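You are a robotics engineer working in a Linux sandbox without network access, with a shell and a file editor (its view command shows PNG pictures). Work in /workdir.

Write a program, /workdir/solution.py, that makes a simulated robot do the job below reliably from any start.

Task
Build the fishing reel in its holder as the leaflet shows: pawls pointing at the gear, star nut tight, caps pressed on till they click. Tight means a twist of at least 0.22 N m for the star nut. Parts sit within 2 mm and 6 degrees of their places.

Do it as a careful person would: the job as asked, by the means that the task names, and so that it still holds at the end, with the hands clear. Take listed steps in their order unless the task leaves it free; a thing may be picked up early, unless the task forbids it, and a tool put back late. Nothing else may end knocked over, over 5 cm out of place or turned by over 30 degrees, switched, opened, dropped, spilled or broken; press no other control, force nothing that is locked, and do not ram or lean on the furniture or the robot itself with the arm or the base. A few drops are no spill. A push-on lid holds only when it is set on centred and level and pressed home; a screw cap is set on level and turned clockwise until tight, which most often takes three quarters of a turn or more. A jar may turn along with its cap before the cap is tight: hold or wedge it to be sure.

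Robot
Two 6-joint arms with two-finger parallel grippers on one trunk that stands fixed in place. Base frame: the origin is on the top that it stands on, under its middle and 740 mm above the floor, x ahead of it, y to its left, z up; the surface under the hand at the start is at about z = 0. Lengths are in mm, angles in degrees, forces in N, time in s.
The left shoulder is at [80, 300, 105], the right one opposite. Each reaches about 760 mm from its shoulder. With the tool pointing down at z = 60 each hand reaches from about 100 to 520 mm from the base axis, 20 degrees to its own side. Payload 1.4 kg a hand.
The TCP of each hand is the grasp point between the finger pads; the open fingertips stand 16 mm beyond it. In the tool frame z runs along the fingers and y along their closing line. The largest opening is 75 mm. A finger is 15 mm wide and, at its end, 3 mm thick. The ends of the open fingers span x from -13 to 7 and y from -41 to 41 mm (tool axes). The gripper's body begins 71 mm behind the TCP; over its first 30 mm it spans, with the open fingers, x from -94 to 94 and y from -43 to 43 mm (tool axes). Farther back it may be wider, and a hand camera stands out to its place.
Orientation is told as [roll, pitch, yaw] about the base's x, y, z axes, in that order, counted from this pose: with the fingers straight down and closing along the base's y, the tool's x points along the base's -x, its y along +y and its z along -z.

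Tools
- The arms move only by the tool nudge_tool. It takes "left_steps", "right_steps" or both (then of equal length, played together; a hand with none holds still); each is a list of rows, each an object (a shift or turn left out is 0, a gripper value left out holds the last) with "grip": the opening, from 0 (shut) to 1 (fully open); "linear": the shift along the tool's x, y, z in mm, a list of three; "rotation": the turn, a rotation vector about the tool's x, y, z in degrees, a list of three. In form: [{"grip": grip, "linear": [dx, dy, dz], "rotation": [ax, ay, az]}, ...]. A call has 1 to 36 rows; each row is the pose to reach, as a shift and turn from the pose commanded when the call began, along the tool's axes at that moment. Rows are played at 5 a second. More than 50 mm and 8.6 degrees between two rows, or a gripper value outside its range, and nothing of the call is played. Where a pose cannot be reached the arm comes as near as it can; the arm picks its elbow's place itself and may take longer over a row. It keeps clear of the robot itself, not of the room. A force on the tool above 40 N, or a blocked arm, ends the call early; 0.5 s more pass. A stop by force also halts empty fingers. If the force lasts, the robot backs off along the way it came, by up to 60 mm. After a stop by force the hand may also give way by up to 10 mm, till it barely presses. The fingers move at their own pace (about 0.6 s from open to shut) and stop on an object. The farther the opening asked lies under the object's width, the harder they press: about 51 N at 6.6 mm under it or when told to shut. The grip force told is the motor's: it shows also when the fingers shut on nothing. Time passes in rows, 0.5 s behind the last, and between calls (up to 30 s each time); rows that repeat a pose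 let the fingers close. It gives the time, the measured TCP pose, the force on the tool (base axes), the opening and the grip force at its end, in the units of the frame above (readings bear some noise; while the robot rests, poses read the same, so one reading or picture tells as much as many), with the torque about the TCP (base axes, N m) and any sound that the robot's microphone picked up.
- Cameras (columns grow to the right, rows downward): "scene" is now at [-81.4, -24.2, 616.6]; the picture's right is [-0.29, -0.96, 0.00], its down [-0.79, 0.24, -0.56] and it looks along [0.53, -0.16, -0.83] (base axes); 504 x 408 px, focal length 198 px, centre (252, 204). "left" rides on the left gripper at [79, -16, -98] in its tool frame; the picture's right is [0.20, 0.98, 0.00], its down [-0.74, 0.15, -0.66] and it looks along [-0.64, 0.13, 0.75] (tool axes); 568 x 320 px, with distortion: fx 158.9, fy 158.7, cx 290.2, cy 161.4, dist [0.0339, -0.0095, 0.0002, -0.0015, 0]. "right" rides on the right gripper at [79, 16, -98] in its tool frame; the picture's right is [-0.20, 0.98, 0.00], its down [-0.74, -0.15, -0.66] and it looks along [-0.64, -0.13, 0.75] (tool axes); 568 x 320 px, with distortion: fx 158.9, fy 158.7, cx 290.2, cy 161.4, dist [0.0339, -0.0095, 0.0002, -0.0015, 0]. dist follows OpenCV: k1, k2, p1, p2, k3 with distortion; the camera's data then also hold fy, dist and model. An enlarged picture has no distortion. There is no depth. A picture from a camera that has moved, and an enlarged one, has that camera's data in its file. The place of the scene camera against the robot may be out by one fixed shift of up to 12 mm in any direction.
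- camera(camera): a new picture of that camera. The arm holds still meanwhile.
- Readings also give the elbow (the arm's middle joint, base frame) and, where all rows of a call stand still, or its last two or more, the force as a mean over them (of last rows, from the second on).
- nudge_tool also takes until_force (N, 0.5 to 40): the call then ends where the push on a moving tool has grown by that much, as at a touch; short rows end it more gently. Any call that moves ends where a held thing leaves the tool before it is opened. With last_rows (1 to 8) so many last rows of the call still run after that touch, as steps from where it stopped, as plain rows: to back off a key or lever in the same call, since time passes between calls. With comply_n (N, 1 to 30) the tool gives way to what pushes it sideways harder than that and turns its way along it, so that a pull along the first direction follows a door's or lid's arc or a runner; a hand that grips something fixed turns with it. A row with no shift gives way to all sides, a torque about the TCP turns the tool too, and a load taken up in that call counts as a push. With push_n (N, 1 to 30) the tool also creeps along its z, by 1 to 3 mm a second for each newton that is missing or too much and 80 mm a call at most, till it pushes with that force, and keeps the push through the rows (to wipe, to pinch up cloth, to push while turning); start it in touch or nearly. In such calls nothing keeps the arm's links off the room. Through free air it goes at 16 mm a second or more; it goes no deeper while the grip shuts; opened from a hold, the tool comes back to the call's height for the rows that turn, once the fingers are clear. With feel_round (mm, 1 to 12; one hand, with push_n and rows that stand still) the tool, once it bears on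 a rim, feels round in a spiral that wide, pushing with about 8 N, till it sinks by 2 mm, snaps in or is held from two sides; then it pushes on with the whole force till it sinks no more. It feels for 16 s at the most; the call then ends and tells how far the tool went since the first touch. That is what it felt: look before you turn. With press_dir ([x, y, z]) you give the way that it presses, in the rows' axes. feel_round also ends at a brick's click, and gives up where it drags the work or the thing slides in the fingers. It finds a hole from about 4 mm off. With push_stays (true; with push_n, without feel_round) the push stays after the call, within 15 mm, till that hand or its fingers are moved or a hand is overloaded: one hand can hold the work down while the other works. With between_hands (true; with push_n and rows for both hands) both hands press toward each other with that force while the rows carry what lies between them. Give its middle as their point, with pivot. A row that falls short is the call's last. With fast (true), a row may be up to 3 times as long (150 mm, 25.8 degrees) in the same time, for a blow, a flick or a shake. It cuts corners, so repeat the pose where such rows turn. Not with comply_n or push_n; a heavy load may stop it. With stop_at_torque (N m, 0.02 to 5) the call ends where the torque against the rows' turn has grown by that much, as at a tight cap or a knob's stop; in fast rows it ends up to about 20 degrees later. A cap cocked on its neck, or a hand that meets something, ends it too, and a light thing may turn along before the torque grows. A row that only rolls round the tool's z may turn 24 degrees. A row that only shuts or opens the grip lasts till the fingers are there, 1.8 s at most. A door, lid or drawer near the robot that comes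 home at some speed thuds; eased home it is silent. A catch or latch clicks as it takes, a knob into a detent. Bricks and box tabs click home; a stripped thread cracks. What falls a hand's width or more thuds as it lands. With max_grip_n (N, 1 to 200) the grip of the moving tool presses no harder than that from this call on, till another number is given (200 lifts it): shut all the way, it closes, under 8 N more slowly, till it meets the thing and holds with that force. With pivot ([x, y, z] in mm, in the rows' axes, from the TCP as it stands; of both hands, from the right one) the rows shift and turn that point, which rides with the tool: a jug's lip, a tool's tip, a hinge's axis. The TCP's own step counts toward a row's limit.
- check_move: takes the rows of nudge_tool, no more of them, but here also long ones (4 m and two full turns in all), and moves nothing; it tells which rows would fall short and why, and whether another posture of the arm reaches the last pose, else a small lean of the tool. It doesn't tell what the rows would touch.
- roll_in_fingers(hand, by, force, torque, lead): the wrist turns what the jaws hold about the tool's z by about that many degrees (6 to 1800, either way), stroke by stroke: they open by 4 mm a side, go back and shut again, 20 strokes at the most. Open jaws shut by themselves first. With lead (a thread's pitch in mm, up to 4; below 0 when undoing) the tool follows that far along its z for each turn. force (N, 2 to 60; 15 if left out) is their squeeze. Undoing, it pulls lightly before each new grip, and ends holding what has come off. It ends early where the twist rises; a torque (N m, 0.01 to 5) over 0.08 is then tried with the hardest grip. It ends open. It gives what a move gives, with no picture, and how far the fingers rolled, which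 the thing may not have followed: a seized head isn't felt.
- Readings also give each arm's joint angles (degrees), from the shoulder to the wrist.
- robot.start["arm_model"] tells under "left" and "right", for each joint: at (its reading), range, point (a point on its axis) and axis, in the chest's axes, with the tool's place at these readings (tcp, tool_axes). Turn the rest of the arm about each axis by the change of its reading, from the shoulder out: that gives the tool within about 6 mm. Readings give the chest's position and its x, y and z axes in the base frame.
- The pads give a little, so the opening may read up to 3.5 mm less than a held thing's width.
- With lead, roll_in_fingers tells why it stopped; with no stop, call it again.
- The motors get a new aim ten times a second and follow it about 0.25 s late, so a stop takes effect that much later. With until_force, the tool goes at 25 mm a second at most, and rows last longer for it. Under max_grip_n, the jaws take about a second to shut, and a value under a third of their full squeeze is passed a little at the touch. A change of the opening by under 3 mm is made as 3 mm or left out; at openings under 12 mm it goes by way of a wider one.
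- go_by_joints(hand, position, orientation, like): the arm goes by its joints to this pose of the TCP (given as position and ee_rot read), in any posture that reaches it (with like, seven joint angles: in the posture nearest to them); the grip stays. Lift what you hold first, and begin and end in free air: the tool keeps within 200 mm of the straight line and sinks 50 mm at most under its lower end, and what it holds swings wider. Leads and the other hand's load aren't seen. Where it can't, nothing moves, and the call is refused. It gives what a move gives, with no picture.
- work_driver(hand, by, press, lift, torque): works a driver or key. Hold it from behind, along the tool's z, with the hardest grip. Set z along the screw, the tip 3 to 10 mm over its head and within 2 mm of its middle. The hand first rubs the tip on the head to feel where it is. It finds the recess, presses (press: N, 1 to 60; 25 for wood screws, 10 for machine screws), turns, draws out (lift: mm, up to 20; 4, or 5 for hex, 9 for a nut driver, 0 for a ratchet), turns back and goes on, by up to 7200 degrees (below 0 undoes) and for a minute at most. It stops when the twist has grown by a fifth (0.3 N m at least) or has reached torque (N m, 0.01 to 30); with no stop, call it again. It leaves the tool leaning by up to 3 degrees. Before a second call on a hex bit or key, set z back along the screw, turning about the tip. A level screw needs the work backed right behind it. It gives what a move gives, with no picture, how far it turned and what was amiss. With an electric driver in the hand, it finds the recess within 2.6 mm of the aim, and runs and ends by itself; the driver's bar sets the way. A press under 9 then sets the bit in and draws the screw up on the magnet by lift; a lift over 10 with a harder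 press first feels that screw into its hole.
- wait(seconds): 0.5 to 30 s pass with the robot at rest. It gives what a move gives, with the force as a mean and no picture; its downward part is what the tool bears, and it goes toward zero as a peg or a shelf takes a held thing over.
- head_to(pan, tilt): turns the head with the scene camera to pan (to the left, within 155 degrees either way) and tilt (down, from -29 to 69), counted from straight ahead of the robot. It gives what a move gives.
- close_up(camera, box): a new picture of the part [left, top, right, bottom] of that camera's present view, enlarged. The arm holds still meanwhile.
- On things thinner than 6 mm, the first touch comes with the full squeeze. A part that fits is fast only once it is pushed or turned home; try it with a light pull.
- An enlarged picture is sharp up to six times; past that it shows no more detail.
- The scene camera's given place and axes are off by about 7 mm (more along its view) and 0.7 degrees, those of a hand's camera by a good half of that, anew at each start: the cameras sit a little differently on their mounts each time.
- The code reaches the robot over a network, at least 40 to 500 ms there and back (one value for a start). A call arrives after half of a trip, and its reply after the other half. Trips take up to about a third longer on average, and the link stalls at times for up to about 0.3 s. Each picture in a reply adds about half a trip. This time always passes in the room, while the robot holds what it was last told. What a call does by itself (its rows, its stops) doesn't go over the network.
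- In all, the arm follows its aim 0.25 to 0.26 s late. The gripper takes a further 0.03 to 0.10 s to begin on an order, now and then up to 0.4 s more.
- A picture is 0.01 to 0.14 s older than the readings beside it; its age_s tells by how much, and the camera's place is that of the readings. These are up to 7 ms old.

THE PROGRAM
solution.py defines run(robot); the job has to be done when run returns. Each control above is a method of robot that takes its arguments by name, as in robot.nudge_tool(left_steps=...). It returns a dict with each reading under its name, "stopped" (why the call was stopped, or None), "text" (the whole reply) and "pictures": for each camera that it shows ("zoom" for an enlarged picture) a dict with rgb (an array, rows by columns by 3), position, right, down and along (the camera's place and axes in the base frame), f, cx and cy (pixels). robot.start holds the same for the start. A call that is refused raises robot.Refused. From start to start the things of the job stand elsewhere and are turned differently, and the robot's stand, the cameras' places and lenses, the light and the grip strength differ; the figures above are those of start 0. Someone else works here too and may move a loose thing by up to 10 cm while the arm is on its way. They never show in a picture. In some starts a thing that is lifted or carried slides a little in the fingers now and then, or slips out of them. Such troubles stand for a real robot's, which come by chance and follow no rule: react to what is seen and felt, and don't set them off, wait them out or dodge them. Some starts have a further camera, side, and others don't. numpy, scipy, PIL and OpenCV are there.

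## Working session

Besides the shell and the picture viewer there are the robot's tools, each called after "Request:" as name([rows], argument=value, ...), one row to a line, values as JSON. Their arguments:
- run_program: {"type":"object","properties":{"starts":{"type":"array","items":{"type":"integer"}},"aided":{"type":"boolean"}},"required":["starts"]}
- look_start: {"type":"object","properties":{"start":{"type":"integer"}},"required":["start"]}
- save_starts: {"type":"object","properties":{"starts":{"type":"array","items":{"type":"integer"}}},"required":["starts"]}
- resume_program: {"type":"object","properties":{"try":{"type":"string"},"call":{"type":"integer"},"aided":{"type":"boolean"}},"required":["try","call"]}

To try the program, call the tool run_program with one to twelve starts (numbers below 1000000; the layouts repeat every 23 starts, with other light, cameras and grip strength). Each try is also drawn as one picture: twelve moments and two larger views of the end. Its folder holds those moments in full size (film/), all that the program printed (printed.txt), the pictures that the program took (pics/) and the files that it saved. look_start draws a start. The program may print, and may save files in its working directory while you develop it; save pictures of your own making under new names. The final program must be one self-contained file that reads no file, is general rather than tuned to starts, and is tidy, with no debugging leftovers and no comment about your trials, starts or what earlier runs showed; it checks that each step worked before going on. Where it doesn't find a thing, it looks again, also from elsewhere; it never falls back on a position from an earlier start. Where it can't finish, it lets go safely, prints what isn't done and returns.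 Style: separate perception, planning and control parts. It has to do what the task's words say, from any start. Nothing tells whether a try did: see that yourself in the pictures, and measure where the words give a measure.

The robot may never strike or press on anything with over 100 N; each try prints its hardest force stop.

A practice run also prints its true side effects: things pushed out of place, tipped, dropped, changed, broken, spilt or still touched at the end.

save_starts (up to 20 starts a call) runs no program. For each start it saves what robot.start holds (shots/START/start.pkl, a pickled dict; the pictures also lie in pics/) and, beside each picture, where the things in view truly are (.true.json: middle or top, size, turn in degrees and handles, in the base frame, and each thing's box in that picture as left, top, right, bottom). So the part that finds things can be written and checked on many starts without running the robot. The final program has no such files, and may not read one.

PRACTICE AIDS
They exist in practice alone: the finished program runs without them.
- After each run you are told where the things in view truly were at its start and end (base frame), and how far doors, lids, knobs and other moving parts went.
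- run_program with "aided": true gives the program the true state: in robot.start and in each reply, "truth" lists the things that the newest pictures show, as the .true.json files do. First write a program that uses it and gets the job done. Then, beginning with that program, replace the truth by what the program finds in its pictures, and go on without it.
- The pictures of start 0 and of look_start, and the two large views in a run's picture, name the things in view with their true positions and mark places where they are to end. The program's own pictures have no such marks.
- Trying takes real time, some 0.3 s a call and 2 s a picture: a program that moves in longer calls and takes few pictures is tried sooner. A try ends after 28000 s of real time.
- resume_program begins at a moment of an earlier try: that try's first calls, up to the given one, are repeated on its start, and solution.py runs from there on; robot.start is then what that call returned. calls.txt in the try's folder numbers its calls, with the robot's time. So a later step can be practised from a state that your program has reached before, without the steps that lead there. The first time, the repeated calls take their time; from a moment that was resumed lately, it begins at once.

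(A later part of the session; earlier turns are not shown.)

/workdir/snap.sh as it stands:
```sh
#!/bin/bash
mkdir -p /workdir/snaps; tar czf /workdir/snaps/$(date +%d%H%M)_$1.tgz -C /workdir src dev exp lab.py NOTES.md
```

```bash
cd /workdir && ./snap.sh ctx13a && cat src/25_parts.py src/40_finding.py
```

```text
# ======================================================================================================
# The things of the job, and the hand
# ======================================================================================================

SPINDLE_TOP = 98.0
PAWL_PIN, PAWL_PIN_TOP = 35.0, 16.7
GUARD_PINS, GUARD_PIN_TOP = -68.2, 19.7
HANDLE_PIN, HANDLE_PIN_TOP = 41.2, 57.0
HOLDER_TOP = 18.0
REST_TOP = 15.0
FINGERTIP = 16.0
LEAFLET_TOP = 57.0


def pin(radius, chamfer, z0, z1, at):
    return Lathe([(radius, z0), (radius, z1 - chamfer), (radius - chamfer, z1)],
                 rings=[(radius - chamfer, z1, 1.5), (radius, z1 - chamfer, 0.4)], at=at, weight=1.8)


def bush(radius, height, bevel, bore, mouth, foot=1.0, printed=()):
    """A plain ring with a bevelled rim and a countersunk bore; foot tells how well its lower edge shows."""
    wall = [(radius, 0), (radius, height - bevel), (radius - bevel, height)]
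    hole = [(bore, 0), (bore, height - mouth + bore), (mouth, height)]
    rings = [(radius, 0, foot)] + [(r, z, 1.0) for r, z in wall[1:] + hole[1:]] + [(r, height, 1.5) for r in printed]
    return Shape([Lathe(wall, hole, rings)])


def guide_block(axes, inner, outer, sides, top_inner):
    def level(start, z):
        return [axes @ [r, w, z] for r, w in ((start, sides[0]), (outer, sides[0]), (outer, sides[1]), (start, sides[1]))]
    return [Block(level(inner, HOLDER_TOP), level(inner, 24), show="sides bottom"),
            Block(level(inner, 24), level(top_inner, 30), show="top sides")]


def holder_shape():
    solids = [Block.box(-80, 80, -85, 95, 0, HOLDER_TOP)]
    solids += [Block.box(80 * s, 100 * s, -7, 17, 0, 4, weight=0.3) for s in (-1, 1)]
    for direction in (35, 145, 215, 325):
        solids += guide_block(rot_z(direction), 61.3, 72, (-8, 8), 65)
    for sign in (-1, 1):
        solids += guide_block(np.diag([sign, 1, 1]), 8.7, 20, (65.5, 76.2), 12)
    return Shape(solids)


def plate_shape():
    dish = Lathe([(60, 0), (60, 15.2)], [(56.65, 5.5), (56.65, 15.2)],
                 [(60, 0, 1), (60, 15.2, 1), (56.65, 15.2, 0.6), (56.65, 5.5, 0.3)])
    spindle = Lathe([(6, 5.5), (6, 72.7), (5, 72.7), (5, 97), (4, SPINDLE_TOP)], weight=1.5,
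                    rings=[(9.05, 6.8, 1), (5, 72.7, 0.7), (5, 97, 0.5), (4, SPINDLE_TOP, 1.5)])
    pins = [pin(3.0, 1.0, 5.5, PAWL_PIN_TOP, (s * PAWL_PIN, 0)) for s in (-1, 1)]
    pins += [pin(3.45, 1.35, 4.6, GUARD_PIN_TOP, (s * 18, GUARD_PINS)) for s in (-1, 1)]
    lug, stem = Block.box(-25.7, 25.7, -76.9, -54, 0, 4.6), Block.box(-7, 7, 58, 81, 0, 12.2)
    return Shape([dish, spindle, lug, stem, Bar(-34, 34, 81, 84.6, 0, 15, 1.6, 0.7)] + pins)


def spool_shape():
    body = Lathe([(54, 0), (54, 3), (46, 3), (46, 20.5), (54, 20.5), (54, 23.65), (17.9, 23.65), (17.9, 36)],
                 [(6.4, 0), (6.4, 27.7), (12.5, 27.7), (12.5, 34.8), (13.7, 36)],
                 [(54, 0, 1), (54, 23.65, 1), (17.9, 23.65, 0.5), (17.6, 36, 1.5), (13.7, 36, 1.5),
                  (12.5, 27.7, 0.7), (6.4, 27.7, 1)])
    pins = [pin(3.95, 1.3, 23.65, HANDLE_PIN_TOP, (s * HANDLE_PIN, 0)) for s in (-1, 1)]
    dots = [Lathe([], at=38.24 * heading(a), rings=[(4.85, 23.65, 0.7)]) for a in (45, 90, 135, 225, 270, 315)]
    return Shape([body] + pins + dots, Shape(pins + dots))


def guard_shape():
    legs = [Lathe([(7, 0), (7, 15.6), (4.45, 20.5), (4.45, 32.4)], rings=[(7, 0, 0.5), (7, 15.6, 1)], at=(s * 18, 0))
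            for s in (-1, 1)]
    return Shape([Bar(-22.8, 22.8, -5.9, 5.9, 32.3, 41, 1.65, 1.5)] + legs)


def pawl_shape():
    def teardrop(radius, z):
        start = math.degrees(math.acos(radius / 15.2))
        return [(15.2, 0, z)] + [radius * heading(a) + z * UP for a in np.linspace(start, 360 - start, 15)]
    return Shape([Block(teardrop(7.3, 0), teardrop(7.3, 9), show="top"), Lines(teardrop(7.5, 0), True, 0.4),
                  Lathe([], rings=[(3.83, 9, 1), (3.27, 8.4, 0.6)])])


def gear_shape():
    teeth = np.array([(16.85 if k % 2 else 19.25) * heading(11.25 * k) for k in range(32)])
    return Shape([Lines(teeth + 8.3 * UP, True), Lines(teeth, True, 0.6),
                  Lathe([(16.85, 0), (16.85, 8.3)], [(6.2, 0), (6.2, 8.3)], weight=0),
                  Lathe([(10, 8.3), (10, 9)], [(6.2, 8.3), (6.5, 9)], [(6.5, 9, 1.5), (6.15, 8.5, 1), (10, 9, 0.2)])])


def nut_shape():
    arm = np.array([(9, -4.4, 0), (20.3, -2.35, 0), (22, 0, 0), (20.3, 2.35, 0), (9, 4.4, 0)])
    hub = Lathe([(10.7, 0), (10.7, 11)], [(5.5, 0), (5.5, 11)], [(5.5, 11, 2), (10.7, 11, 0.4), (10.7, 0, 0.5)])
    return Shape([hub] + [Block.prism((arm @ rot_z(60 * k).T)[:, :2], 1.5, 10.5, show="top bottom") for k in range(6)])


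def washer_shape(z=0.0):
    rings = [(17, z + 3, 1), (17, z, 0.5), (6.6, z + 3, 1.5), (6.6, z, 0.7)]
    return Shape([Lathe([(17, z), (17, z + 3)], [(6.6, z), (6.6, z + 3)], rings)])


def cap_shape(radius):
    return Shape([Lathe([(radius, 0), (radius, 13)], rings=[(radius, 0, 1)], rounded=radius / 2)])


def rest_shape():
    return Shape([Block.box(-30, 30, -25, 25, 0, 5), Block.box(-6.8, 6.8, -25, 25, 5, REST_TOP)])


def finger_solids(gap):
    """Both fingers in the tool's frame: wedges with a flat side toward the camera."""
    levels = [(FINGERTIP, -6.2, 6.4, 2.5), (-12.2, -26.2, 7.2, 7.05), (-25, -38, 7.35, 12.3), (-37, -58, 7.5, 17.2),
              (-50, -94, 7.7, 22.5), (-58, -94, 7.8, 25.5)]
    solids = []
    for sign in (-1, 1):
        rings = [[(x, sign * (gap / 2 + y), z) for x, y in ((far, 0), (near, 0), (near, thick), (far, thick))]
                 for z, far, near, thick in levels]
        solids += [Block(a, b, weight=0) for a, b in zip(rings, rings[1:])]
        solids += [Lines([ring[2] for ring in rings[4::-1]] + [rings[0][1]] + [ring[0] for ring in rings[:3]])]
    return solids


@functools.lru_cache(maxsize=64)
def hand_shape(gap):
    rack, body = (max(least, gap / 2 + 26) for least in (36.0, 43.0))
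    return Shape(finger_solids(gap) + [Block.box(-95, 9, -rack, rack, -71, -61, weight=0),
                                       Block.box(-95, 9, -body, body, -104, -71, weight=0)])


def lens_of(sign):
    return 84, -17 * sign, -103


@functools.lru_cache(maxsize=2)
def camera_shape(sign):
    lens = lens_of(sign)
    return Shape([Capsule((-10, 0, -114), lens, 8), Capsule(lens, lens, 21), Capsule((-44, 0, -110), (-44, 0, -140), 30)])


@functools.lru_cache(maxsize=32)
def hand_points(sign, gap):
    return np.concatenate([hand_shape(gap).cloud[::19], hand_shape(gap).corners[-16:], camera_shape(sign).cloud[::2]])


def feet_shape():
    """The mast's foot and the plates that the arms stand on."""
    solids = [Lathe([(50, 0), (50, 40), (44, 40), (44, 58), (31, 58), (31, 105)], rings=[(50, 0, 1)])]
    for side in (-300, 300):
        solids += [Block.box(25, 95, side - 100, side + 100, 0, 0.5, show="top")]
        solids += [Lathe([], at=(x, side + y), rings=[(3, 0, 1.5)]) for x in (40, 80) for y in (-90, -50, 50, 90)]
    return Shape(solids)


def leaflet_shape():
    board = [[(-210, y - 2, z), (210, y - 2, z), (210, y, z), (-210, y, z)] for y, z in ((-94.5, 0), (LEAFLET_TOP, 265))]
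    stand = [[(-210, y0, z), (210, y0, z), (210, y1, z), (-210, y1, z)] for y0, y1, z in ((-94, 96, 0), (2, 4, 170))]
    rim = [board[0][0], board[0][1], board[1][1], board[1][0]]
    return Shape([Block(*board, weight=0), Block(*stand, weight=0), Lines(np.array(rim) - [0, 0.2, 0], True)])


FEET = feet_shape()
MAST = Shape([Capsule((0, 0, 105), (-160, 0, 560), 20)] + [Capsule((60, y, 30), (60, y, 105), 42) for y in (-300, 300)])
HEAD = Shape([Capsule((-125, -50, 600), (-125, 50, 600), 55)])


class Kind:
    """A kind of thing. It looks the same after a turn by its period (0: it is round)."""

    def __init__(self, name, shape, paint, period=0.0, count=1, weight=0.0):
        self.name, self.shape, self.paint = name, shape, paint
        self.period, self.count, self.weight = period, count, weight

    def yaws(self, step):
        return np.arange(0, self.period, self.period / math.ceil(self.period / step)) if self.period else [0.0]


LEAFLET = Kind("leaflet", leaflet_shape(), "paper", 360)
HOLDER = Kind("holder", holder_shape(), "wood", 360)
PLATE = Kind("back plate", plate_shape(), "black", 360, weight=3.0)
PAWL = Kind("pawl", pawl_shape(), "steel", 360, 2)
GEAR = Kind("gear", gear_shape(), "brass", 22.5)
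BEARING = Kind("bearing", bush(12, 8, 0.6, 6.5, 7.5, 0.4, (8.1, 10.33)), "sealed", count=2)
SPOOL = Kind("spool", spool_shape(), "red", 180, weight=1.5)
REST = Kind("washer rest", rest_shape(), "wood", 180)
WASHER = Kind("cork washer", washer_shape(), "wood")
REST_WITH_WASHER = Kind("cork washer on its rest", Shape(REST.shape.solids + washer_shape(REST_TOP).solids), "wood", 180)
PRESSURE_PLATE = Kind("pressure plate", bush(17.15, 8, 0.5, 6.4, 7.4, 0.4), "steel")
SLEEVE = Kind("sleeve", bush(10, 12, 0.45, 6.4, 7.4), "black")
NUT = Kind("star nut", nut_shape(), "brass", 60)
SPINDLE_CAP = Kind("spindle cap", cap_shape(9.5), "red")
HANDLE = Kind("handle", bush(9, 25, 0.4, 4.35, 5.65), "ivory", count=2)
HANDLE_CAP = Kind("handle cap", cap_shape(8), "blue", count=2)
GUARD = Kind("line guard", guard_shape(), "steel", 180)
LARGE_KINDS = {HOLDER: 85, PLATE: 60, SPOOL: 54}
SMALL_KINDS = (PAWL, GEAR, BEARING, REST_WITH_WASHER, PRESSURE_PLATE, SLEEVE, NUT, SPINDLE_CAP, HANDLE, HANDLE_CAP, GUARD)

# ======================================================================================================
# Perception: finding the things on the table
# ======================================================================================================

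TABLE, BLUE, RED, WARM, DARK, PLAIN, UNSEEN = range(7)
TABLE_GREEN = np.array([102.0, 128.0, 96.0], np.float32)
PAINTS = {name: np.array([0, *weights, 0], np.float32) for name, weights in {
    "blue": (1, 0, 0, 0.3, 0.3), "red": (0, 1, 0.2, 0.3, 0.3), "brass": (0, 0.3, 1, 0.7, 0.7),
    "steel": (0.2, 0, 0.7, 0.9, 1), "sealed": (1, 0, 0.7, 0.9, 1), "black": (0.2, 0, 0.2, 1, 0.8),
    "ivory": (0, 0, 1, 0.3, 0.9), "wood": (0, 0.4, 1, 0.3, 0.3), "paper": (0.2, 0.5, 0.5, 0, 1)}.items()}
ON_TABLE = Doubt(spread((30, 30, 2), (0.3, 0.3, 20)))


def sort_colours(view):
    """Tells for each pixel whether it shows the green table, and if not, roughly which colour it has."""
    smooth = cv2.GaussianBlur(view.rgb.astype(np.float32), (0, 0), 1.0) + 6
    coarse = smooth[::4, ::4]
    ground = view.on_plane(np.dstack(np.meshgrid(*(np.arange(0, n, 4) for n in view.size))), 0)
    green = (coarse[..., 1] > np.maximum(1.06 * coarse[..., 0], 1.03 * coarse[..., 2])) & (coarse[..., 1] > 35)
    green &= view.filled[::4, ::4] & (np.hypot(ground[..., 0] - 250, ground[..., 1]) < 700)
    if green.sum() > 50:
        smooth *= TABLE_GREEN / np.median(coarse[green], 0)
    red, green, blue = cv2.split(smooth)
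    usual = np.log(TABLE_GREEN[[0, 2]] / TABLE_GREEN[1])
    hue = np.log(np.dstack([red, blue]) / green[..., None]) / (usual @ usual)
    along, across = hue @ usual, hue @ np.array([usual[1], -usual[0]])
    washed_out = green > 1.5 * cv2.blur(green, (41, 41))
    table = (along > np.where(washed_out, 0.9, 0.38)) & (along < 2.5) & (np.abs(across) < 0.3 + 0.15 * along)
    tests = [~view.filled, table, (blue > 1.25 * red) & (blue > 1.05 * green),
             (red > 1.25 * green) & (red - green > 2.5 * (green - blue)) & (red > 45),
             smooth.max(2) < 58, (red > 1.3 * blue) & (red > 0.9 * green)]
    return np.select(tests, [UNSEEN, TABLE, BLUE, RED, DARK, WARM], PLAIN).astype(np.uint8)


def painted_share(view, kind, pose):
    """How well the colours fit that a view shows where a thing would be."""
    part = view.around(pose(kind.shape.corners), 50, 2.0)
    colours = sort_colours(part)[silhouette(part, kind.shape, pose) > 0]
    colours = colours[(colours != TABLE) & (colours != UNSEEN)]
    return float(PAINTS[kind.paint][colours].mean()) if len(colours) else 0.0


def silhouette(view, shape, pose, margin=0.0, gap=0.0, mask=None):
    """The pixels that a shape covers, with a margin in pixels and a gap in mm around it."""
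    mask = np.zeros(view.filled.shape, np.uint8) if mask is None else mask
    for piece in shape.pieces:
        points = pose(piece)
        points = points[(points - view.pose.p) @ view.pose.axis > 10]
        if len(points) > 2:
            hull = cv2.convexHull(np.round(np.clip(view.project(points), -20000, 20000)).astype(np.int32))
            cv2.fillConvexPoly(mask, hull, 1)
            border = margin + gap * view.f / max(norm(points.mean(0) - view.pose.p), 80.0)
            if border:
                cv2.polylines(mask, [hull], True, 1, 2 * math.ceil(border))
    return mask


def set_on_feet(view):
    """Corrects the place of a scene camera by the robot's own feet in its picture."""
    coarse, fine = (view.around(FEET.corners, 70, finest) for finest in (0.6, 1.5))
    doubt = Doubt(spread(12, 0.8), about=view.pose.p)
    tries = slide_search(coarse, FEET, [Pose()], 70, slack=1.5)
    fits = [refine([coarse], FEET, pose, Pose(), doubt, widths=(4, 2, 1.2)) for pose in tries]
    if fits:
        fit = refine([fine], FEET, max(fits, key=lambda fit: fit.score).pose, Pose(), doubt, widths=(2, 1.2))
        if fit.score > 0.4 and fit.count > 40:
            return view.seen_from(fit.pose.inverse() @ view.pose)
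    return view


def best_turn(view, shape, pose, others):
    """The turn about its own axis that lays a shape's marks on the most edges."""
    def suits(turn):
        turned = pose @ Pose(R=rot_z(turn))
        _, pixels, normals, weights = view.outline(shape.marks, turned, 4.0, [(shape, turned), *others])
        if len(pixels) < 6:
            return 0.0
        return weights @ match_edges(*view.edge_peaks(pixels, normals, 4), 0 * weights, 1.8)[1] / (weights.sum() + 10)
    return max(np.arange(-90, 90, 2.5), key=lambda turn: suits(turn) + 0.03 * (turn == 0))


def locate(view, shape, poses, reach, doubt, others=(), expected=None, finest=3.0, any_turn=False, in_plane=True):
    """The best fit of a shape near some poses: first on a coarse copy of the view, then on finer ones."""
    corners = np.concatenate([pose(shape.corners) for pose in poses[::1 + len(poses) // 6]])
    scale = min(1.6, 50 / shape.radius) * (2 if reach < 8 or not in_plane and shape.radius > 30 else 1)
    coarse, fine = (view.around(corners, reach + 4, k) for k in (scale, min(finest, 45 * finest / shape.radius)))
    keep = 12 if not in_plane else 3 if len(poses) > 1 or expected is not None else 1
    tries = slide_search(coarse, shape, poses, reach, others, keep, 1.0 if shape.radius < 30 else 2.0, in_plane)
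    fits = [refine([coarse], shape, pose, expected or pose, doubt, others, (2.5, 1.5, 1.0), 3.0) for pose in tries]
    if not fits:
        return Fit(poses[0], 0.0, 0.0)
    best = max(fits, key=lambda fit: fit.score * math.sqrt(fit.count)).pose
    turn = Pose(R=rot_z(best_turn(coarse, shape, best, others) if any_turn and shape.marks else 0))
    best, expected = best @ turn, (expected or best) @ turn
    if fine.f > 3 * coarse.f:
        best = refine([fine.shrunk(math.sqrt(coarse.f / fine.f))], shape, best, expected, doubt, others, (2.5, 1.5), 3.0).pose
    return refine([fine], shape, best, expected, doubt, others, (2.0, 1.4, 1.0), 3.0)


def place_upright(view, kind, point, reach, others=(), yaws=None):
    yaws = kind.yaws(min(20.0, 800 / kind.shape.radius)) if yaws is None else yaws
    return locate(view, kind.shape, [Pose(point, rot_z(yaw)) for yaw in yaws], reach, ON_TABLE, others, any_turn=True)


def right_way_round(view, kind, pose, others):
    """A thing's pose, or another one if the thing suits the view clearly better when it is turned."""
    kept, turned = (place_upright(view, kind, pose.p, 25, others, yaws) for yaws in ([pose.yaw], None))
    better = turned.score > kept.score + 0.04 and abs(wrap(turned.pose.yaw - pose.yaw)) > 8
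    return Pose(flat(turned.pose.p), rot_z(turned.pose.yaw)) if better else pose


class Sighting:
    """Something seen in one view: for each kind that it might be, a pose and how well that suits (0 to 1)."""

    def __init__(self, guesses):
        self.guesses = guesses
        self.kind = max(guesses, key=lambda kind: guesses[kind][0])
        self.merit, self.pose = guesses[self.kind]


class Finder:
    """Explains a view thing by thing, the large ones first."""

    def __init__(self, view):
        self.view, self.colours = view, sort_colours(view)
        self.explained = np.zeros(view.filled.shape, np.uint8)
        self.known = []
        for shape, pose in view.blockers:
            self.colours[silhouette(view, shape, pose, 0.012 * view.f) > 0] = UNSEEN

    def explain(self, shape, pose, gap=2.0):
        silhouette(self.view, shape, pose, 1.5, gap, self.explained)
        self.known.append((shape, pose))

    def from_above(self, grid):
        """The colours that points show."""
        pixels = self.view.project(grid)
        return np.where(self.view.contains(pixels) & ((grid - self.view.pose.p) @ self.view.pose.axis > 1),
                        self.view.sample(self.colours, pixels), UNSEEN)

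    def paint_share(self, kind, pose):
        colours = self.colours[(silhouette(self.view, kind.shape, pose) > 0) & (self.explained == 0)]
        colours = colours[(colours != TABLE) & (colours != UNSEEN)]
        return float(PAINTS[kind.paint][colours].mean()) if len(colours) else 0.0

    def judge(self, kind, fit):
        """How well a fit suits, by its edges, its colours and how much of it is seen."""
        top = fit.pose.raised(min(kind.shape.height, 16.0))(0.6 * kind.shape.radius * round_directions(12))
        seen = np.mean(self.from_above(top) != UNSEEN)
        return Sighting({kind: (fit.score * self.paint_share(kind, fit.pose) * min(1.0, 0.3 + seen), fit.pose)})

    def leaflet(self):
        """Looks for a leaning white board with table in front of it."""
        def rows(across):
            return np.array([(x, -97 + share * (97 + LEAFLET_TOP), 265 * share) for x in across for share in shares(4)[:, 0]])
        face, beside = rows(np.linspace(-195, 195, 7)), rows((-230, 230))
        front = np.array([(x, -112, 0) for x in np.linspace(-195, 195, 7)])
        places = np.array(list(itertools.product(range(100, 1000, 20), range(-700, 700, 20), [0])), float)
        best = (0.0, places[0], 0)
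        for yaw in range(-170, 0, 5):
            near = places[np.mean(self.from_above(places[:, None] + front @ rot_z(-yaw)) == TABLE, 1) > 0.25]
            near = near[PAINTS["paper"][self.from_above(near[:, None] + face[::4] @ rot_z(-yaw))].mean(1) > 0.2]
            on, off = (PAINTS["paper"][self.from_above(near[:, None] + points @ rot_z(-yaw))].mean(1)
                       for points in (face, beside))
            merit = on - 0.3 * off + 0.3 * np.mean(self.from_above(near[:, None] + front @ rot_z(-yaw)) == TABLE, 1)
            if len(near) and merit.max() > best[0]:
                best = (float(merit.max()), near[merit.argmax()], yaw)
        fit = place_upright(self.view, LEAFLET, best[1], 35, yaws=best[2] + np.arange(-6, 7, 2))
        return Sighting({LEAFLET: (fit.score * min(best[0], 1.0), fit.pose)})

    def large(self, kind, middle, reach):
        """Looks for a large thing by its colour and then by its outline."""
        radius = LARGE_KINDS[kind]
        steps = np.arange(-reach - 2 * radius, reach + 2 * radius, 4.0)
        grid = np.dstack(np.meshgrid(middle[0] + steps, middle[1] + steps, [min(kind.shape.height, 16.0)]))
        colours = self.from_above(grid)
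        paint = np.where(self.view.sample(self.explained, self.view.project(grid)), 0, PAINTS[kind.paint][colours])
        inner, outer = (cv2.GaussianBlur(paint, (0, 0), k * radius / 4) for k in (0.45, 1.1))
        merit = (inner - 0.6 * outer) * (cv2.GaussianBlur((colours == TABLE).astype(np.float32), (0, 0), radius / 4) > 0.15)
        tops = np.argwhere((merit == ndimage.maximum_filter(merit, int(radius / 4))) & (merit > 0.18))
        tops = sorted(tops, key=lambda top: -merit[top[0], top[1]])[:4]
        fits = [place_upright(self.view, kind, flat(grid[row, column]), 0.6 * radius, self.known) for row, column in tops]
        return max((self.judge(kind, fit) for fit in fits), key=lambda found: found.merit, default=None)

    def blobs(self):
        """Unexplained patches of a small part's size that have table around them: middle and pixels of each."""
        foreign = (self.colours != TABLE) & (self.colours != UNSEEN) & (self.explained == 0)
        foreign = cv2.morphologyEx(foreign.astype(np.uint8), cv2.MORPH_CLOSE, np.ones((3, 3), np.uint8))
        _, labels, boxes, middles = cv2.connectedComponentsWithStats(foreign)
        found = []
        for label in 1 + np.flatnonzero(boxes[1:, 4] > 12):
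            left, top, width, height, area = boxes[label]
            point = self.view.on_plane(middles[label], 8)
            scale = self.view.scale(point)
            if not 30 < area / scale ** 2 < 4500 or max(width, height) > 130 * scale or norm(point) > 1100:
                continue
            circle = middles[label] + (0.6 * max(width, height) + 3 * scale) * round_directions(24)[:, :2]
            around = self.view.sample(self.colours, circle)
            if np.mean(around == TABLE) > 0.3 and np.mean(around == UNSEEN) < 0.2:
                pixels = np.argwhere(labels[top:top + height, left:left + width] == label)[:, ::-1] + [left, top]
                found.append((middles[label], pixels))
        return sorted(found, key=lambda blob: -len(blob[1]))

    def identify(self, pixels, kinds):
        """Tries each kind on a patch."""
        guesses = {}
        for kind in kinds:
            paint = float(PAINTS[kind.paint][self.view.sample(self.colours, pixels)].mean())
            point = self.view.on_plane(pixels.mean(0), 0.75 * kind.shape.height)
            scale = self.view.scale(point)
            span = np.ptp(pixels, axis=0).max() / scale
            if paint < 0.35 or span < 0.7 * kind.shape.radius:
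                continue
            others = [(shape, pose) for shape, pose in self.known if norm(pose.p - point) < shape.radius + 2 * shape.height]
            fit = place_upright(self.view, kind, flat(point), 6 + 0.3 * span, others)
            part = self.view.around(fit.pose(kind.shape.corners), 2)
            inside = pixels + part.centre - self.view.centre
            covered = part.contains(inside) & (part.sample(silhouette(part, kind.shape, fit.pose, 1.5), inside) > 0)
            if covered.any() and fit.count > 8:
                paint = float(PAINTS[kind.paint][self.view.sample(self.colours, pixels[covered])].mean())
                guesses[kind] = (fit.score * paint * covered.mean() ** 0.5, fit.pose)
        return Sighting(guesses) if guesses else None

    def small(self, kinds, wanted=lambda point: True):
        """All small things at places that are wanted."""
        found, tried = [], set()
        for _ in range(2):
            for middle, pixels in self.blobs():
                pixels = pixels[self.view.sample(self.explained, pixels) == 0]
                mark = (len(pixels), *np.round(middle))
                if mark not in tried and len(pixels) > 12 and wanted(self.view.on_plane(middle, 8)):
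                    tried.add(mark)
                    sighting = self.identify(pixels, kinds)
                    if sighting and sighting.merit > 0.3:
                        found.append(sighting)
                        self.explain(sighting.kind.shape, sighting.pose)
        return found
```

```bash
cd /workdir && cat src/20_solids.py && cat t93.py
```

```text
# ======================================================================================================
# Solids: what the things look like
# ======================================================================================================

FAR = 1e9
QUARTER_TURN = rot_z(90).T


def shares(n):
    return (np.arange(n) + 0.5)[:, None] / n


def round_directions(n, over=360.0, start=0.0):
    angles = np.radians(start + over * shares(n))
    return np.hstack([np.cos(angles), np.sin(angles), 0 * angles])


def span_in_slab(start, step, low, high):
    """Along rays, the stretch over which one coordinate lies between two values."""
    step = np.where(np.abs(step) < 1e-9, 1e-9, step)
    a, b = (low - start) / step, (high - start) / step
    return np.minimum(a, b), np.maximum(a, b)


def span_in_circle(start, step, radius):
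    """Along rays, the stretch that lies within an upright cylinder about the origin."""
    a = np.maximum((step ** 2).sum(1), 1e-12)
    b = (start * step).sum(1)
    root = b * b - a * ((start ** 2).sum(1) - radius ** 2)
    half = np.sqrt(np.maximum(root, 0))
    return np.where(root > 0, (-b - half) / a, FAR), np.where(root > 0, (-b + half) / a, FAR)


class Lathe:
    """A turned solid. Its wall and its bore are lists of (radius, z) from below.

    The rings (radius, z, weight) are the circles on it that show as edges; the top's rim may be rounded.
    """

    def __init__(self, wall, bore=(), rings=(), at=(0, 0), rounded=0.0, weight=1.0):
        self.wall, self.bore = ([(*a, *b) for a, b in zip(line, line[1:]) if b[1] > a[1]] for line in (wall, bore))
        self.rings, self.rounded, self.weight = rings, rounded, weight
        self.at = np.array([at[0], at[1], 0.0])
        if rounded:
            r0, z0, r1, z1 = self.wall.pop()
            self.wall += [(r0, z0, r1, z1 - rounded), (r1, z1 - rounded, r1 - 0.6 * rounded, z1)]

    def edges(self, eye, spacing):
        eye, found = eye - self.at, []
        for radius, z, weight in self.rings:
            out = round_directions(max(round(2 * math.pi * radius / spacing), 10))
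            found.append((radius * out + z * UP, out @ QUARTER_TURN, weight))
        far, toward = max(math.hypot(eye[0], eye[1]), 1e-6), bearing_of(eye)
        for r0, z0, r1, z1 in self.wall[:-1] if self.rounded else self.wall:
            cosine = (r0 + (r1 - r0) / (z1 - z0) * (eye[2] - z0)) / far
            n = round((z1 - z0) / spacing)
            if abs(cosine) < 1 and n:
                for sign in (-1, 1):
                    out = heading(toward + sign * math.degrees(math.acos(np.clip(cosine, -1, 1))))
                    low, high = r0 * out + z0 * UP, r1 * out + z1 * UP
                    found.append((low + shares(n) * (high - low), np.tile(unit(high - low), (n, 1)), 1.0))
        if self.rounded:
            radius, z = self.wall[-1][:2]
            out = round_directions(max(round(math.pi * radius / spacing), 6), 180, toward + 90)
            core = (radius - self.rounded) * out + z * UP
            across, up = ((eye - core) * out).sum(1), eye[2] - z
            slope = np.arctan2(up, across) - np.arccos(self.rounded / np.hypot(up, across))
            normals = np.cos(slope)[:, None] * out + np.sin(slope)[:, None] * UP
            points = core + self.rounded * normals
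            found.append((points, unit(np.cross(normals, eye - points)), 1.0))
        return [(points + self.at, tangents, weight * self.weight) for points, tangents, weight in found]

    def hides(self, points, rays):
        points, inside = points - self.at, 0.0
        for sections, sign in ((self.wall, 1), (self.bore, -1)):
            for r0, z0, r1, z1 in sections:
                a, b = span_in_slab(points[:, 2], rays[:, 2], z0, z1)
                c, d = span_in_circle(points[:, :2], rays[:, :2], min(r0, r1) - 0.03 if sign > 0 else max(r0, r1) + 0.03)
                inside += sign * np.maximum(np.minimum(b, d) - np.maximum(np.maximum(a, c), 0), 0)
        return inside > 0.1 + np.zeros(len(points))

    def pieces(self):
        """Convex pieces, each as its corner points."""
        out = round_directions(24)
        return [np.concatenate([r0 * out + z0 * UP, r1 * out + z1 * UP]) + self.at for r0, z0, r1, z1 in self.wall]

    def distances(self, points):
        radii, z = np.hypot(*(points - self.at)[:, :2].T), points[:, 2]
        return np.min([np.maximum(radii - max(r0, r1), np.maximum(z0 - z, z - z1)) for r0, z0, r1, z1 in self.wall]
                      or [FAR + z], 0)

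    def cloud(self, spacing):
        """Points on the surface."""
        if not self.wall:
            return []
        path = np.reshape(self.wall, (-1, 2)).tolist() + np.reshape(self.bore, (-1, 2)).tolist()[::-1]
        path = np.array(path + [(0.01, path[-1][1])] * bool(path[-1][1]))
        profile = np.concatenate([np.linspace(a, b, 1 + math.ceil(norm(b - a) / spacing))[1:] for a, b in zip(path, path[1:])])
        return [r * round_directions(max(6, math.ceil(7 * r / spacing))) + z * UP + self.at for r, z in profile]


class Block:
    """A convex solid between two polygons with the same number of corners."""

    def __init__(self, bottom, top, weight=1.0, show="top sides bottom"):
        self.bottom, self.top = np.array(bottom, float), np.array(top, float)
        self.weight = weight
        ahead = np.roll(np.arange(len(self.top)), -1)
        lines = {"top": zip(self.top, self.top[ahead]), "sides": zip(self.bottom, self.top),
                 "bottom": zip(self.bottom, self.bottom[ahead])}
        self.lines = [line for name in show.split() for line in lines[name]]
        normals = np.cross(self.bottom[ahead] - self.bottom + self.top[ahead] - self.top, self.top - self.bottom)
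        anchors = np.concatenate([self.bottom, [self.bottom[0], self.top[0]]])
        caps = [np.cross(face, face[ahead]).sum(0) for face in (self.bottom, self.top)]
        normals = unit(np.concatenate([normals, caps]))
        middle = (self.bottom.mean(0) + self.top.mean(0)) / 2
        self.normals = normals * np.sign(((anchors - middle) * normals).sum(1))[:, None]
        self.limits = (anchors * self.normals).sum(1) - 0.03

    @staticmethod
    def prism(polygon, z0, z1, **options):
        return Block([(x, y, z0) for x, y in polygon], [(x, y, z1) for x, y in polygon], **options)

    @staticmethod
    def box(x0, x1, y0, y1, z0, z1, **options):
        return Block.prism([(x0, y0), (x1, y0), (x1, y1), (x0, y1)], z0, z1, **options)

    def edges(self, eye, spacing):
        return line_samples(self.lines, spacing, self.weight)

    def hides(self, points, rays):
        slope = rays @ self.normals.T
        slope = np.where(np.abs(slope) < 1e-9, 1e-9, slope)
        reach = (self.limits - points @ self.normals.T) / slope
        enter = np.maximum(np.where(slope < 0, reach, -FAR).max(1), 0)
        return np.where(slope > 0, reach, FAR).min(1) - enter > 0.1

    def pieces(self):
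        return [np.concatenate([self.bottom, self.top])]

    def distances(self, points):
        return (points @ self.normals.T - self.limits).max(1)

    def cloud(self, spacing):
        middle, found = np.tile(self.top.mean(0), (len(self.top), 1)), []
        for start, end in ((self.bottom, self.top), (self.top, middle)):
            for ring in np.linspace(start, end, 1 + math.ceil(np.abs(end - start).max() / spacing))[1:]:
                found += [np.linspace(a, b, 1 + math.ceil(norm(b - a) / spacing))[1:] for a, b in zip(ring, np.roll(ring, 1, 0))]
        return found


class Bar(Block):
    """A box with rounded edges. What shows of it is its outline and the border of its flat top."""

    def __init__(self, x0, x1, y0, y1, z0, z1, rounded, weight=1.0):
        self.core, solid = (Block.box(x0 + d, x1 - d, y0 + d, y1 - d, z0 + d, z1 - d) for d in (rounded, 0.43 * rounded))
        super().__init__(solid.bottom, solid.top, weight)
        self.rounded = rounded

    def edges(self, eye, spacing):
        outline, corners = [], self.core.pieces()[0]
        for (a, b), sign in itertools.product(self.core.lines, (-1, 1)):
            out = sign * unit(np.cross(b - a, eye - a))
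            if ((corners - a) @ out).max() < 1e-6:
                out = unit(out + self.rounded / norm(eye - a) * unit(eye - a))
                outline.append((a + self.rounded * out, b + self.rounded * out))
        border = [(a + self.rounded * UP, b + self.rounded * UP) for a, b in self.core.lines[:4]]
        return (line_samples(outline, spacing, self.weight)
                + line_samples(border, spacing, 0.4 * self.weight))


class Capsule:
    """A rod with round ends. It shows no edges; it only stands in the way."""

    weight = 0.0

    def __init__(self, a, b, radius):
        self.a, self.b, self.radius = np.array(a, float), np.array(b, float), radius

    def hides(self, points, rays):
        offsets = self.a + shares(8) * (self.b - self.a) - points[:, None]
        along = np.maximum((offsets * rays[:, None]).sum(2), 0)
        return ((offsets ** 2).sum(2) - along ** 2).min(1) < self.radius ** 2

    def distances(self, points):
        share = np.clip((points - self.a) @ (self.b - self.a) / max(norm(self.b - self.a) ** 2, 1e-9), 0, 1)
        return np.linalg.norm(points - self.a - share[:, None] * (self.b - self.a), axis=1) - self.radius

    def pieces(self):
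        ball = self.radius * unit([v for v in itertools.product((-1, 0, 1), repeat=3) if any(v)])
        return [np.concatenate([self.a + ball, self.b + ball])]

    def cloud(self, spacing):
        ball = self.radius * unit([v for v in itertools.product((-1, 0, 1), repeat=3) if any(v)])
        return [middle + ball for middle in np.linspace(self.a, self.b, 2 + int(norm(self.b - self.a) / 25))]


class Lines:
    """Edges that belong to no solid of their own."""

    def __init__(self, path, closed=False, weight=1.0):
        path = np.array(path, float)
        self.lines = list(zip(path, np.roll(path, -1, 0)))[:None if closed else -1]
        self.weight = weight

    def edges(self, eye, spacing):
        return line_samples(self.lines, spacing, self.weight)

    def hides(self, points, rays):
        return np.zeros(len(points), bool)

    def pieces(self):
        return []

    def distances(self, points):
        return np.full(len(points), FAR)

    def cloud(self, spacing):
        return []


def line_samples(lines, spacing, weight):
    found = []
    for a, b in lines:
        n = max(round(norm(b - a) / spacing), 1)
        found.append((a + shares(n) * (b - a), np.tile(unit(b - a), (n, 1)), weight * min(norm(b - a) / spacing, 1)))
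    return found


class Placed:
    """A shape with a pose, as a solid of another shape."""

    weight = 1.0

    def __init__(self, shape, pose):
        self.shape, self.pose, self.back = shape, pose, pose.inverse()

    def edges(self, eye, spacing):
        points, tangents, weights = self.shape.edges(self.back(eye), spacing)
        return [(self.pose(points), tangents @ self.pose.R.T, weights)]

    def hides(self, points, rays):
        points, rays = self.back(points), rays @ self.pose.R
        return np.any([solid.hides(points, rays) for solid in self.shape.solids], 0)

    def pieces(self):
        return [self.pose(piece) for piece in self.shape.pieces]

    def distances(self, points):
        return self.shape.distances(self.back(points))

    def cloud(self, spacing):
        return [self.pose(self.shape.cloud)]


class Shape:
    """Solids in one frame. The origin is under the thing, on its main axis, and z points up.

    The marks of a nearly round shape are those of its solids that tell how it is turned.
    """

    def __init__(self, solids, marks=None):
        self.solids, self.marks = list(solids), marks
        self.pieces = [piece for solid in self.solids for piece in solid.pieces()]
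        corners = np.concatenate(self.pieces) if self.pieces else self.edges(UP, 5)[0]
        self.corners = corners
        self.radius = float(np.hypot(corners[:, 0], corners[:, 1]).max())
        self.height = float(corners[:, 2].max())

    def cloud(self):
        spacing = np.clip(self.radius / 20, 2.0, 12.0)
        return np.concatenate([points for solid in self.solids for points in solid.cloud(spacing)])

    def distances(self, points):
        """How far points are from the shape, at the least."""
        return np.min([solid.distances(points) for solid in self.solids], 0)

    def edges(self, eye, spacing):
        """Points on the edges, the edges' directions there, and how much each point counts."""
        found = [edge for solid in self.solids if solid.weight for edge in solid.edges(eye, spacing)]
        return (np.concatenate([e[0] for e in found]), np.concatenate([e[1] for e in found]),
                np.concatenate([np.full(len(e[0]), e[2]) for e in found]))

    def hides(self, points, eye):
        rays = unit(eye - points)
        hidden = np.zeros(len(points), bool)
        for solid in self.solids:
            hidden |= solid.hides(points, rays)
        return hidden

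from lab import *
def drops():
    for f in sorted(glob.glob('runs/031*/drops.pkl')):
        run=f.split('/')[1]
        for d in pickle.load(open(f,'rb')):
            views=[]
            for n in range(d['n'],d['n']-25,-1):
                if n<1: break
                e,v=dbg(run,n)
                if e['tag']=='held': break
                if e['tag']=='round': views.append((n,e,v.moved(Pose(*e['tool']))))
            yield run,d,views
if __name__=='__main__':
  ims=[]
  for run,d,views in drops():
    t=d['truth']
    if t['tilt']>20 and views:
        n,e,w=views[0];c=np.array(t['centre']);r=32 if 'guard' in t['name'] else 22
        p=w.around([c],r);im=cv2.resize((255*(p.rgb[:,:,::-1]/255.)**.8).astype('u1'),(200,200),interpolation=cv2.INTER_CUBIC)
        cv2.putText(im,f"{run[9:]}#{n} {d['kind'][:9]} {t['tilt']}",(2,11),0,.4,(0,255,255));ims.append(im)
  mont(ims,'v/a.png',7)
```

```bash
cd /workdir && for f in $(grep -la "left the tool\|slipped out" runs/*/trace.txt); do case $f in *031*) continue;; esac; echo "## $f"; grep -a -n -B7 -A4 "PRINT.*slipped out" $f | grep -a "travel\|TRUTH \|PRINT\|stopped in\|slide" | cut -c1-170 | head -12; done 2>&1 | head -120
```

```text
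## runs/022_start24/trace.txt
## runs/024_start8/trace.txt
## runs/025_start24/trace.txt
1127-1076.4       TRUTH ball bearing (286.0, -181.0, 38.0) -42.00
1128-1076.4       TRUTH cork washer (286.0, -181.0, 74.0) -27.00
1129-1076.4       TRUTH pressure plate (286.0, -181.0, 79.0) 87.00
1130-1076.4       TRUTH spacer sleeve (286.0, -181.0, 89.0) -141.00
1131-1076.4       TRUTH star nut (286.0, -181.0, 101.0) -25.00
1132-1078.1   TEXT stopped in row 3 (right hand): the held thing left the tool; the commanded pose is now the measured one
1133-1078.1   STOPPED stopped in row 3 (right hand): the held thing left the tool; the commanded pose is now the measured one
1134:1078.1 PRINT once more: the star nut slipped out of the fingers
1135-1081.5    slide [ 0.  0. 12.] miss [0.7 0.2 0.2] 0.10 F [-1.4 -0.6 -0.9] tip z 99.55
1136-1082.6    slide [-1.5  0.8 -5.9] miss [ 0.  -0.4  0.1] 0.30 F [1.2 0.4 0. ] tip z 94.03
## runs/025_start3/trace.txt
1098-1192.4       TRUTH ball bearing (286.0, -181.0, 38.0) -72.00
1099-1192.4       TRUTH cork washer (285.0, -181.0, 74.0) -88.00
1100-1192.4       TRUTH pressure plate (285.0, -181.0, 79.0) -74.00
1101-1192.4       TRUTH spacer sleeve (286.0, -181.0, 89.0) -117.00
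1102-1192.4       TRUTH star nut (285.0, -181.0, 101.0) -84.00
1103-1194.0   TEXT stopped in row 3 (right hand): the held thing left the tool; the commanded pose is now the measured one
1104-1194.0   STOPPED stopped in row 3 (right hand): the held thing left the tool; the commanded pose is now the measured one
1105:1194.0 PRINT once more: the star nut slipped out of the fingers
1106-1198.0    slide [ 0.  0. 12.] miss [1.1 0.5 0.9] 0.10 F [-1.  -0.3 -0.4] tip z 99.36
1107-1199.2    slide [-1.8  0.1 -7.4] miss [ 0.4  0.8 -1.6] 0.10 F [ 1.5  1.1 -0.4] tip z 90.87
1133-1229.7       TRUTH line spool (285.0, -181.0, 65.0) -64.00
1134-1229.7       TRUTH cork washer (285.0, -181.0, 74.0) -86.00
## runs/027_start17/trace.txt
117- 180.6       TRUTH check pawl (422.0, -232.0, 126.0) 135.00 tilt 1
118- 183.2    slide [-9.5 -1.  -8.9] miss [-1.3 -0.  -1.5] 0.30 F [-0.3  0.3 -0.4] load z 122.50
119- 183.2       TRUTH check pawl (422.0, -231.0, 29.0) 142.00
120- 185.3   TEXT stopped in row 8 (right hand): the held thing left the tool; the commanded pose is now the measured one
121- 185.3   STOPPED stopped in row 8 (right hand): the held thing left the tool; the commanded pose is now the measured one
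122: 185.3 PRINT once more: the pawl slipped out of the fingers
123- 189.3    slide [ 0.   0.  22.9] miss [ 0.6  0.  -2.8] 0.20 F [-1.   0.3 -1.5] tip z 71.24
## runs/027_start2/trace.txt
299- 623.3    slide [ 0.  0. 12.] miss [-0.6 -0.5 -0.8] 0.20 F [-4.1 -1.1 -0.5] load z 11.18
302- 623.3  travel left [[539, 454, 70], [435, 241, 69], [435, 241, 38]]
303- 623.3       TRUTH check pawl (567.0, 460.0, 5.0) -15.00 tilt 180
304- 626.3   TEXT stopped in row 6 (left hand): the held thing left the tool; the commanded pose is now the measured one
305- 626.3   STOPPED stopped in row 6 (left hand): the held thing left the tool; the commanded pose is now the measured one
306: 626.3 PRINT once more: the pawl slipped out of the fingers
307- 629.6    slide [ 0.  0. 12.] miss [0.1 0.4 0.1] 0.10 F [-6.1 -1.8 -3. ] tip z 67.71
308- 629.6  travel left [[456, 399, 145]]
## runs/030_start18/trace.txt
911-1011.9    slide [ 0.  0. 12.] miss [-0.8 -0.   1. ] 0.10 F [-1.1  0.4 -1. ] load z 13.04
914-1011.9  travel right [[643, -345, 70], [338, -42, 69], [338, -42, 35]]
915-1011.9       TRUTH star nut (643.0, -344.0, 6.0) -41.00
916-1016.0   TEXT stopped in row 5 (right hand): the held thing left the tool; the commanded pose is now the measured one
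917-1016.0   STOPPED stopped in row 5 (right hand): the held thing left the tool; the commanded pose is now the measured one
918:1016.0 PRINT Once more: the star nut slipped out of the fingers
919-1020.7    slide [ 0.  0. 12.] miss [ 0.7 -0.2  1.8] 0.20 F [-4.3 -0.1 -0.1] tip z 62.04
920-1020.7  travel right [[557, -319, 145]]
## runs/030_start3/trace.txt
57-  77.5       TRUTH reel back plate (176.0, 54.0, 60.0) -92.00
58-  79.0    slide [ 0.  0. 12.] miss [ 0.7  1.4 -0.2] 0.30 F [ 0.3  0.5 -2.5] load z 11.77
60-  79.0  travel right [[169, 52, 99], [283, -183, 106]]
61-  79.0       TRUTH reel back plate (222.0, 19.0, 49.0) -92.00
62-  82.3   TEXT stopped in row 9 (right hand): the held thing left the tool; the commanded pose is now the measured one
63-  82.3   STOPPED stopped in row 9 (right hand): the held thing left the tool; the commanded pose is now the measured one
64:  82.3 PRINT Once more: the back plate slipped out of the fingers
65-  86.2    slide [ 0.  0. 12.] miss [-0.5 -1.2 -1.4] 0.20 F [ 0.  -0.3 -0.6] tip z 107.45
66-  86.2  travel right [[198, -100, 144]]
303- 385.9       TRUTH check pawl (247.0, 195.0, 18.0) 43.00
304- 387.5    slide [ 0.  0. 12.] miss [-0.5 -5.1  1.1] 1.00 F [-0.6  0.5 -0.7] load z 13.12
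306- 387.5  travel left [[293, -149, 146]]
## runs/032_start50/trace.txt
1489-1383.8    slide [-0.9  0.3 -1.3] miss [ 1.7 -0.8  1.4] 0.30 F [ 1.8 -0.6  0. ] tip z 2.85
1491-1386.6    slide [ 0.  0. 12.] miss [ 1.  -0.2 -1.9] 0.10 F [ 0.  -0.5 -0.7] load z 10.15
1493-1386.6  travel left [[480, 187, 70], [375, 201, 150]]
1494-1389.3   TEXT stopped in row 5 (left hand): the held thing left the tool; the commanded pose is now the measured one
1495-1389.3   STOPPED stopped in row 5 (left hand): the held thing left the tool; the commanded pose is now the measured one
1496:1389.3 PRINT Once more: the handle cap slipped out of the fingers
1497-1392.7    slide [ 0.  0. 12.] miss [-1.1 -0.6 -0.1] 0.20 F [-1.5  0.1 -1.6] tip z 74.08
1499-1392.7  travel left [[635, 252, 81]]
## runs/032_start61/trace.txt
513- 498.5       TRUTH line spool (347.0, -384.0, 41.0) 36.00 tilt 1
514- 500.0    slide [ 0.  0. 12.] miss [ 1.8 -0.2  1.1] 0.60 F [ 0.4 -0.5 -2.4] load z 13.13
516- 500.0  travel right [[347, -384, 99], [272, -242, 172], [401, -208, 172]]
517- 500.0       TRUTH line spool (341.0, -366.0, 29.0) 34.00
518- 502.5   TEXT stopped in row 6 (right hand): the held thing left the tool; the commanded pose is now the measured one
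519- 502.5   STOPPED stopped in row 6 (right hand): the held thing left the tool; the commanded pose is now the measured one
520: 502.5 PRINT Once more: the spool slipped out of the fingers
521- 506.1    slide [ 0.  0. 12.] miss [-0.1  0.1 -1.1] 0.10 F [-0.3  0.  -1.2] tip z 111.77
522- 506.1  travel right [[255, -342, 144]]
```

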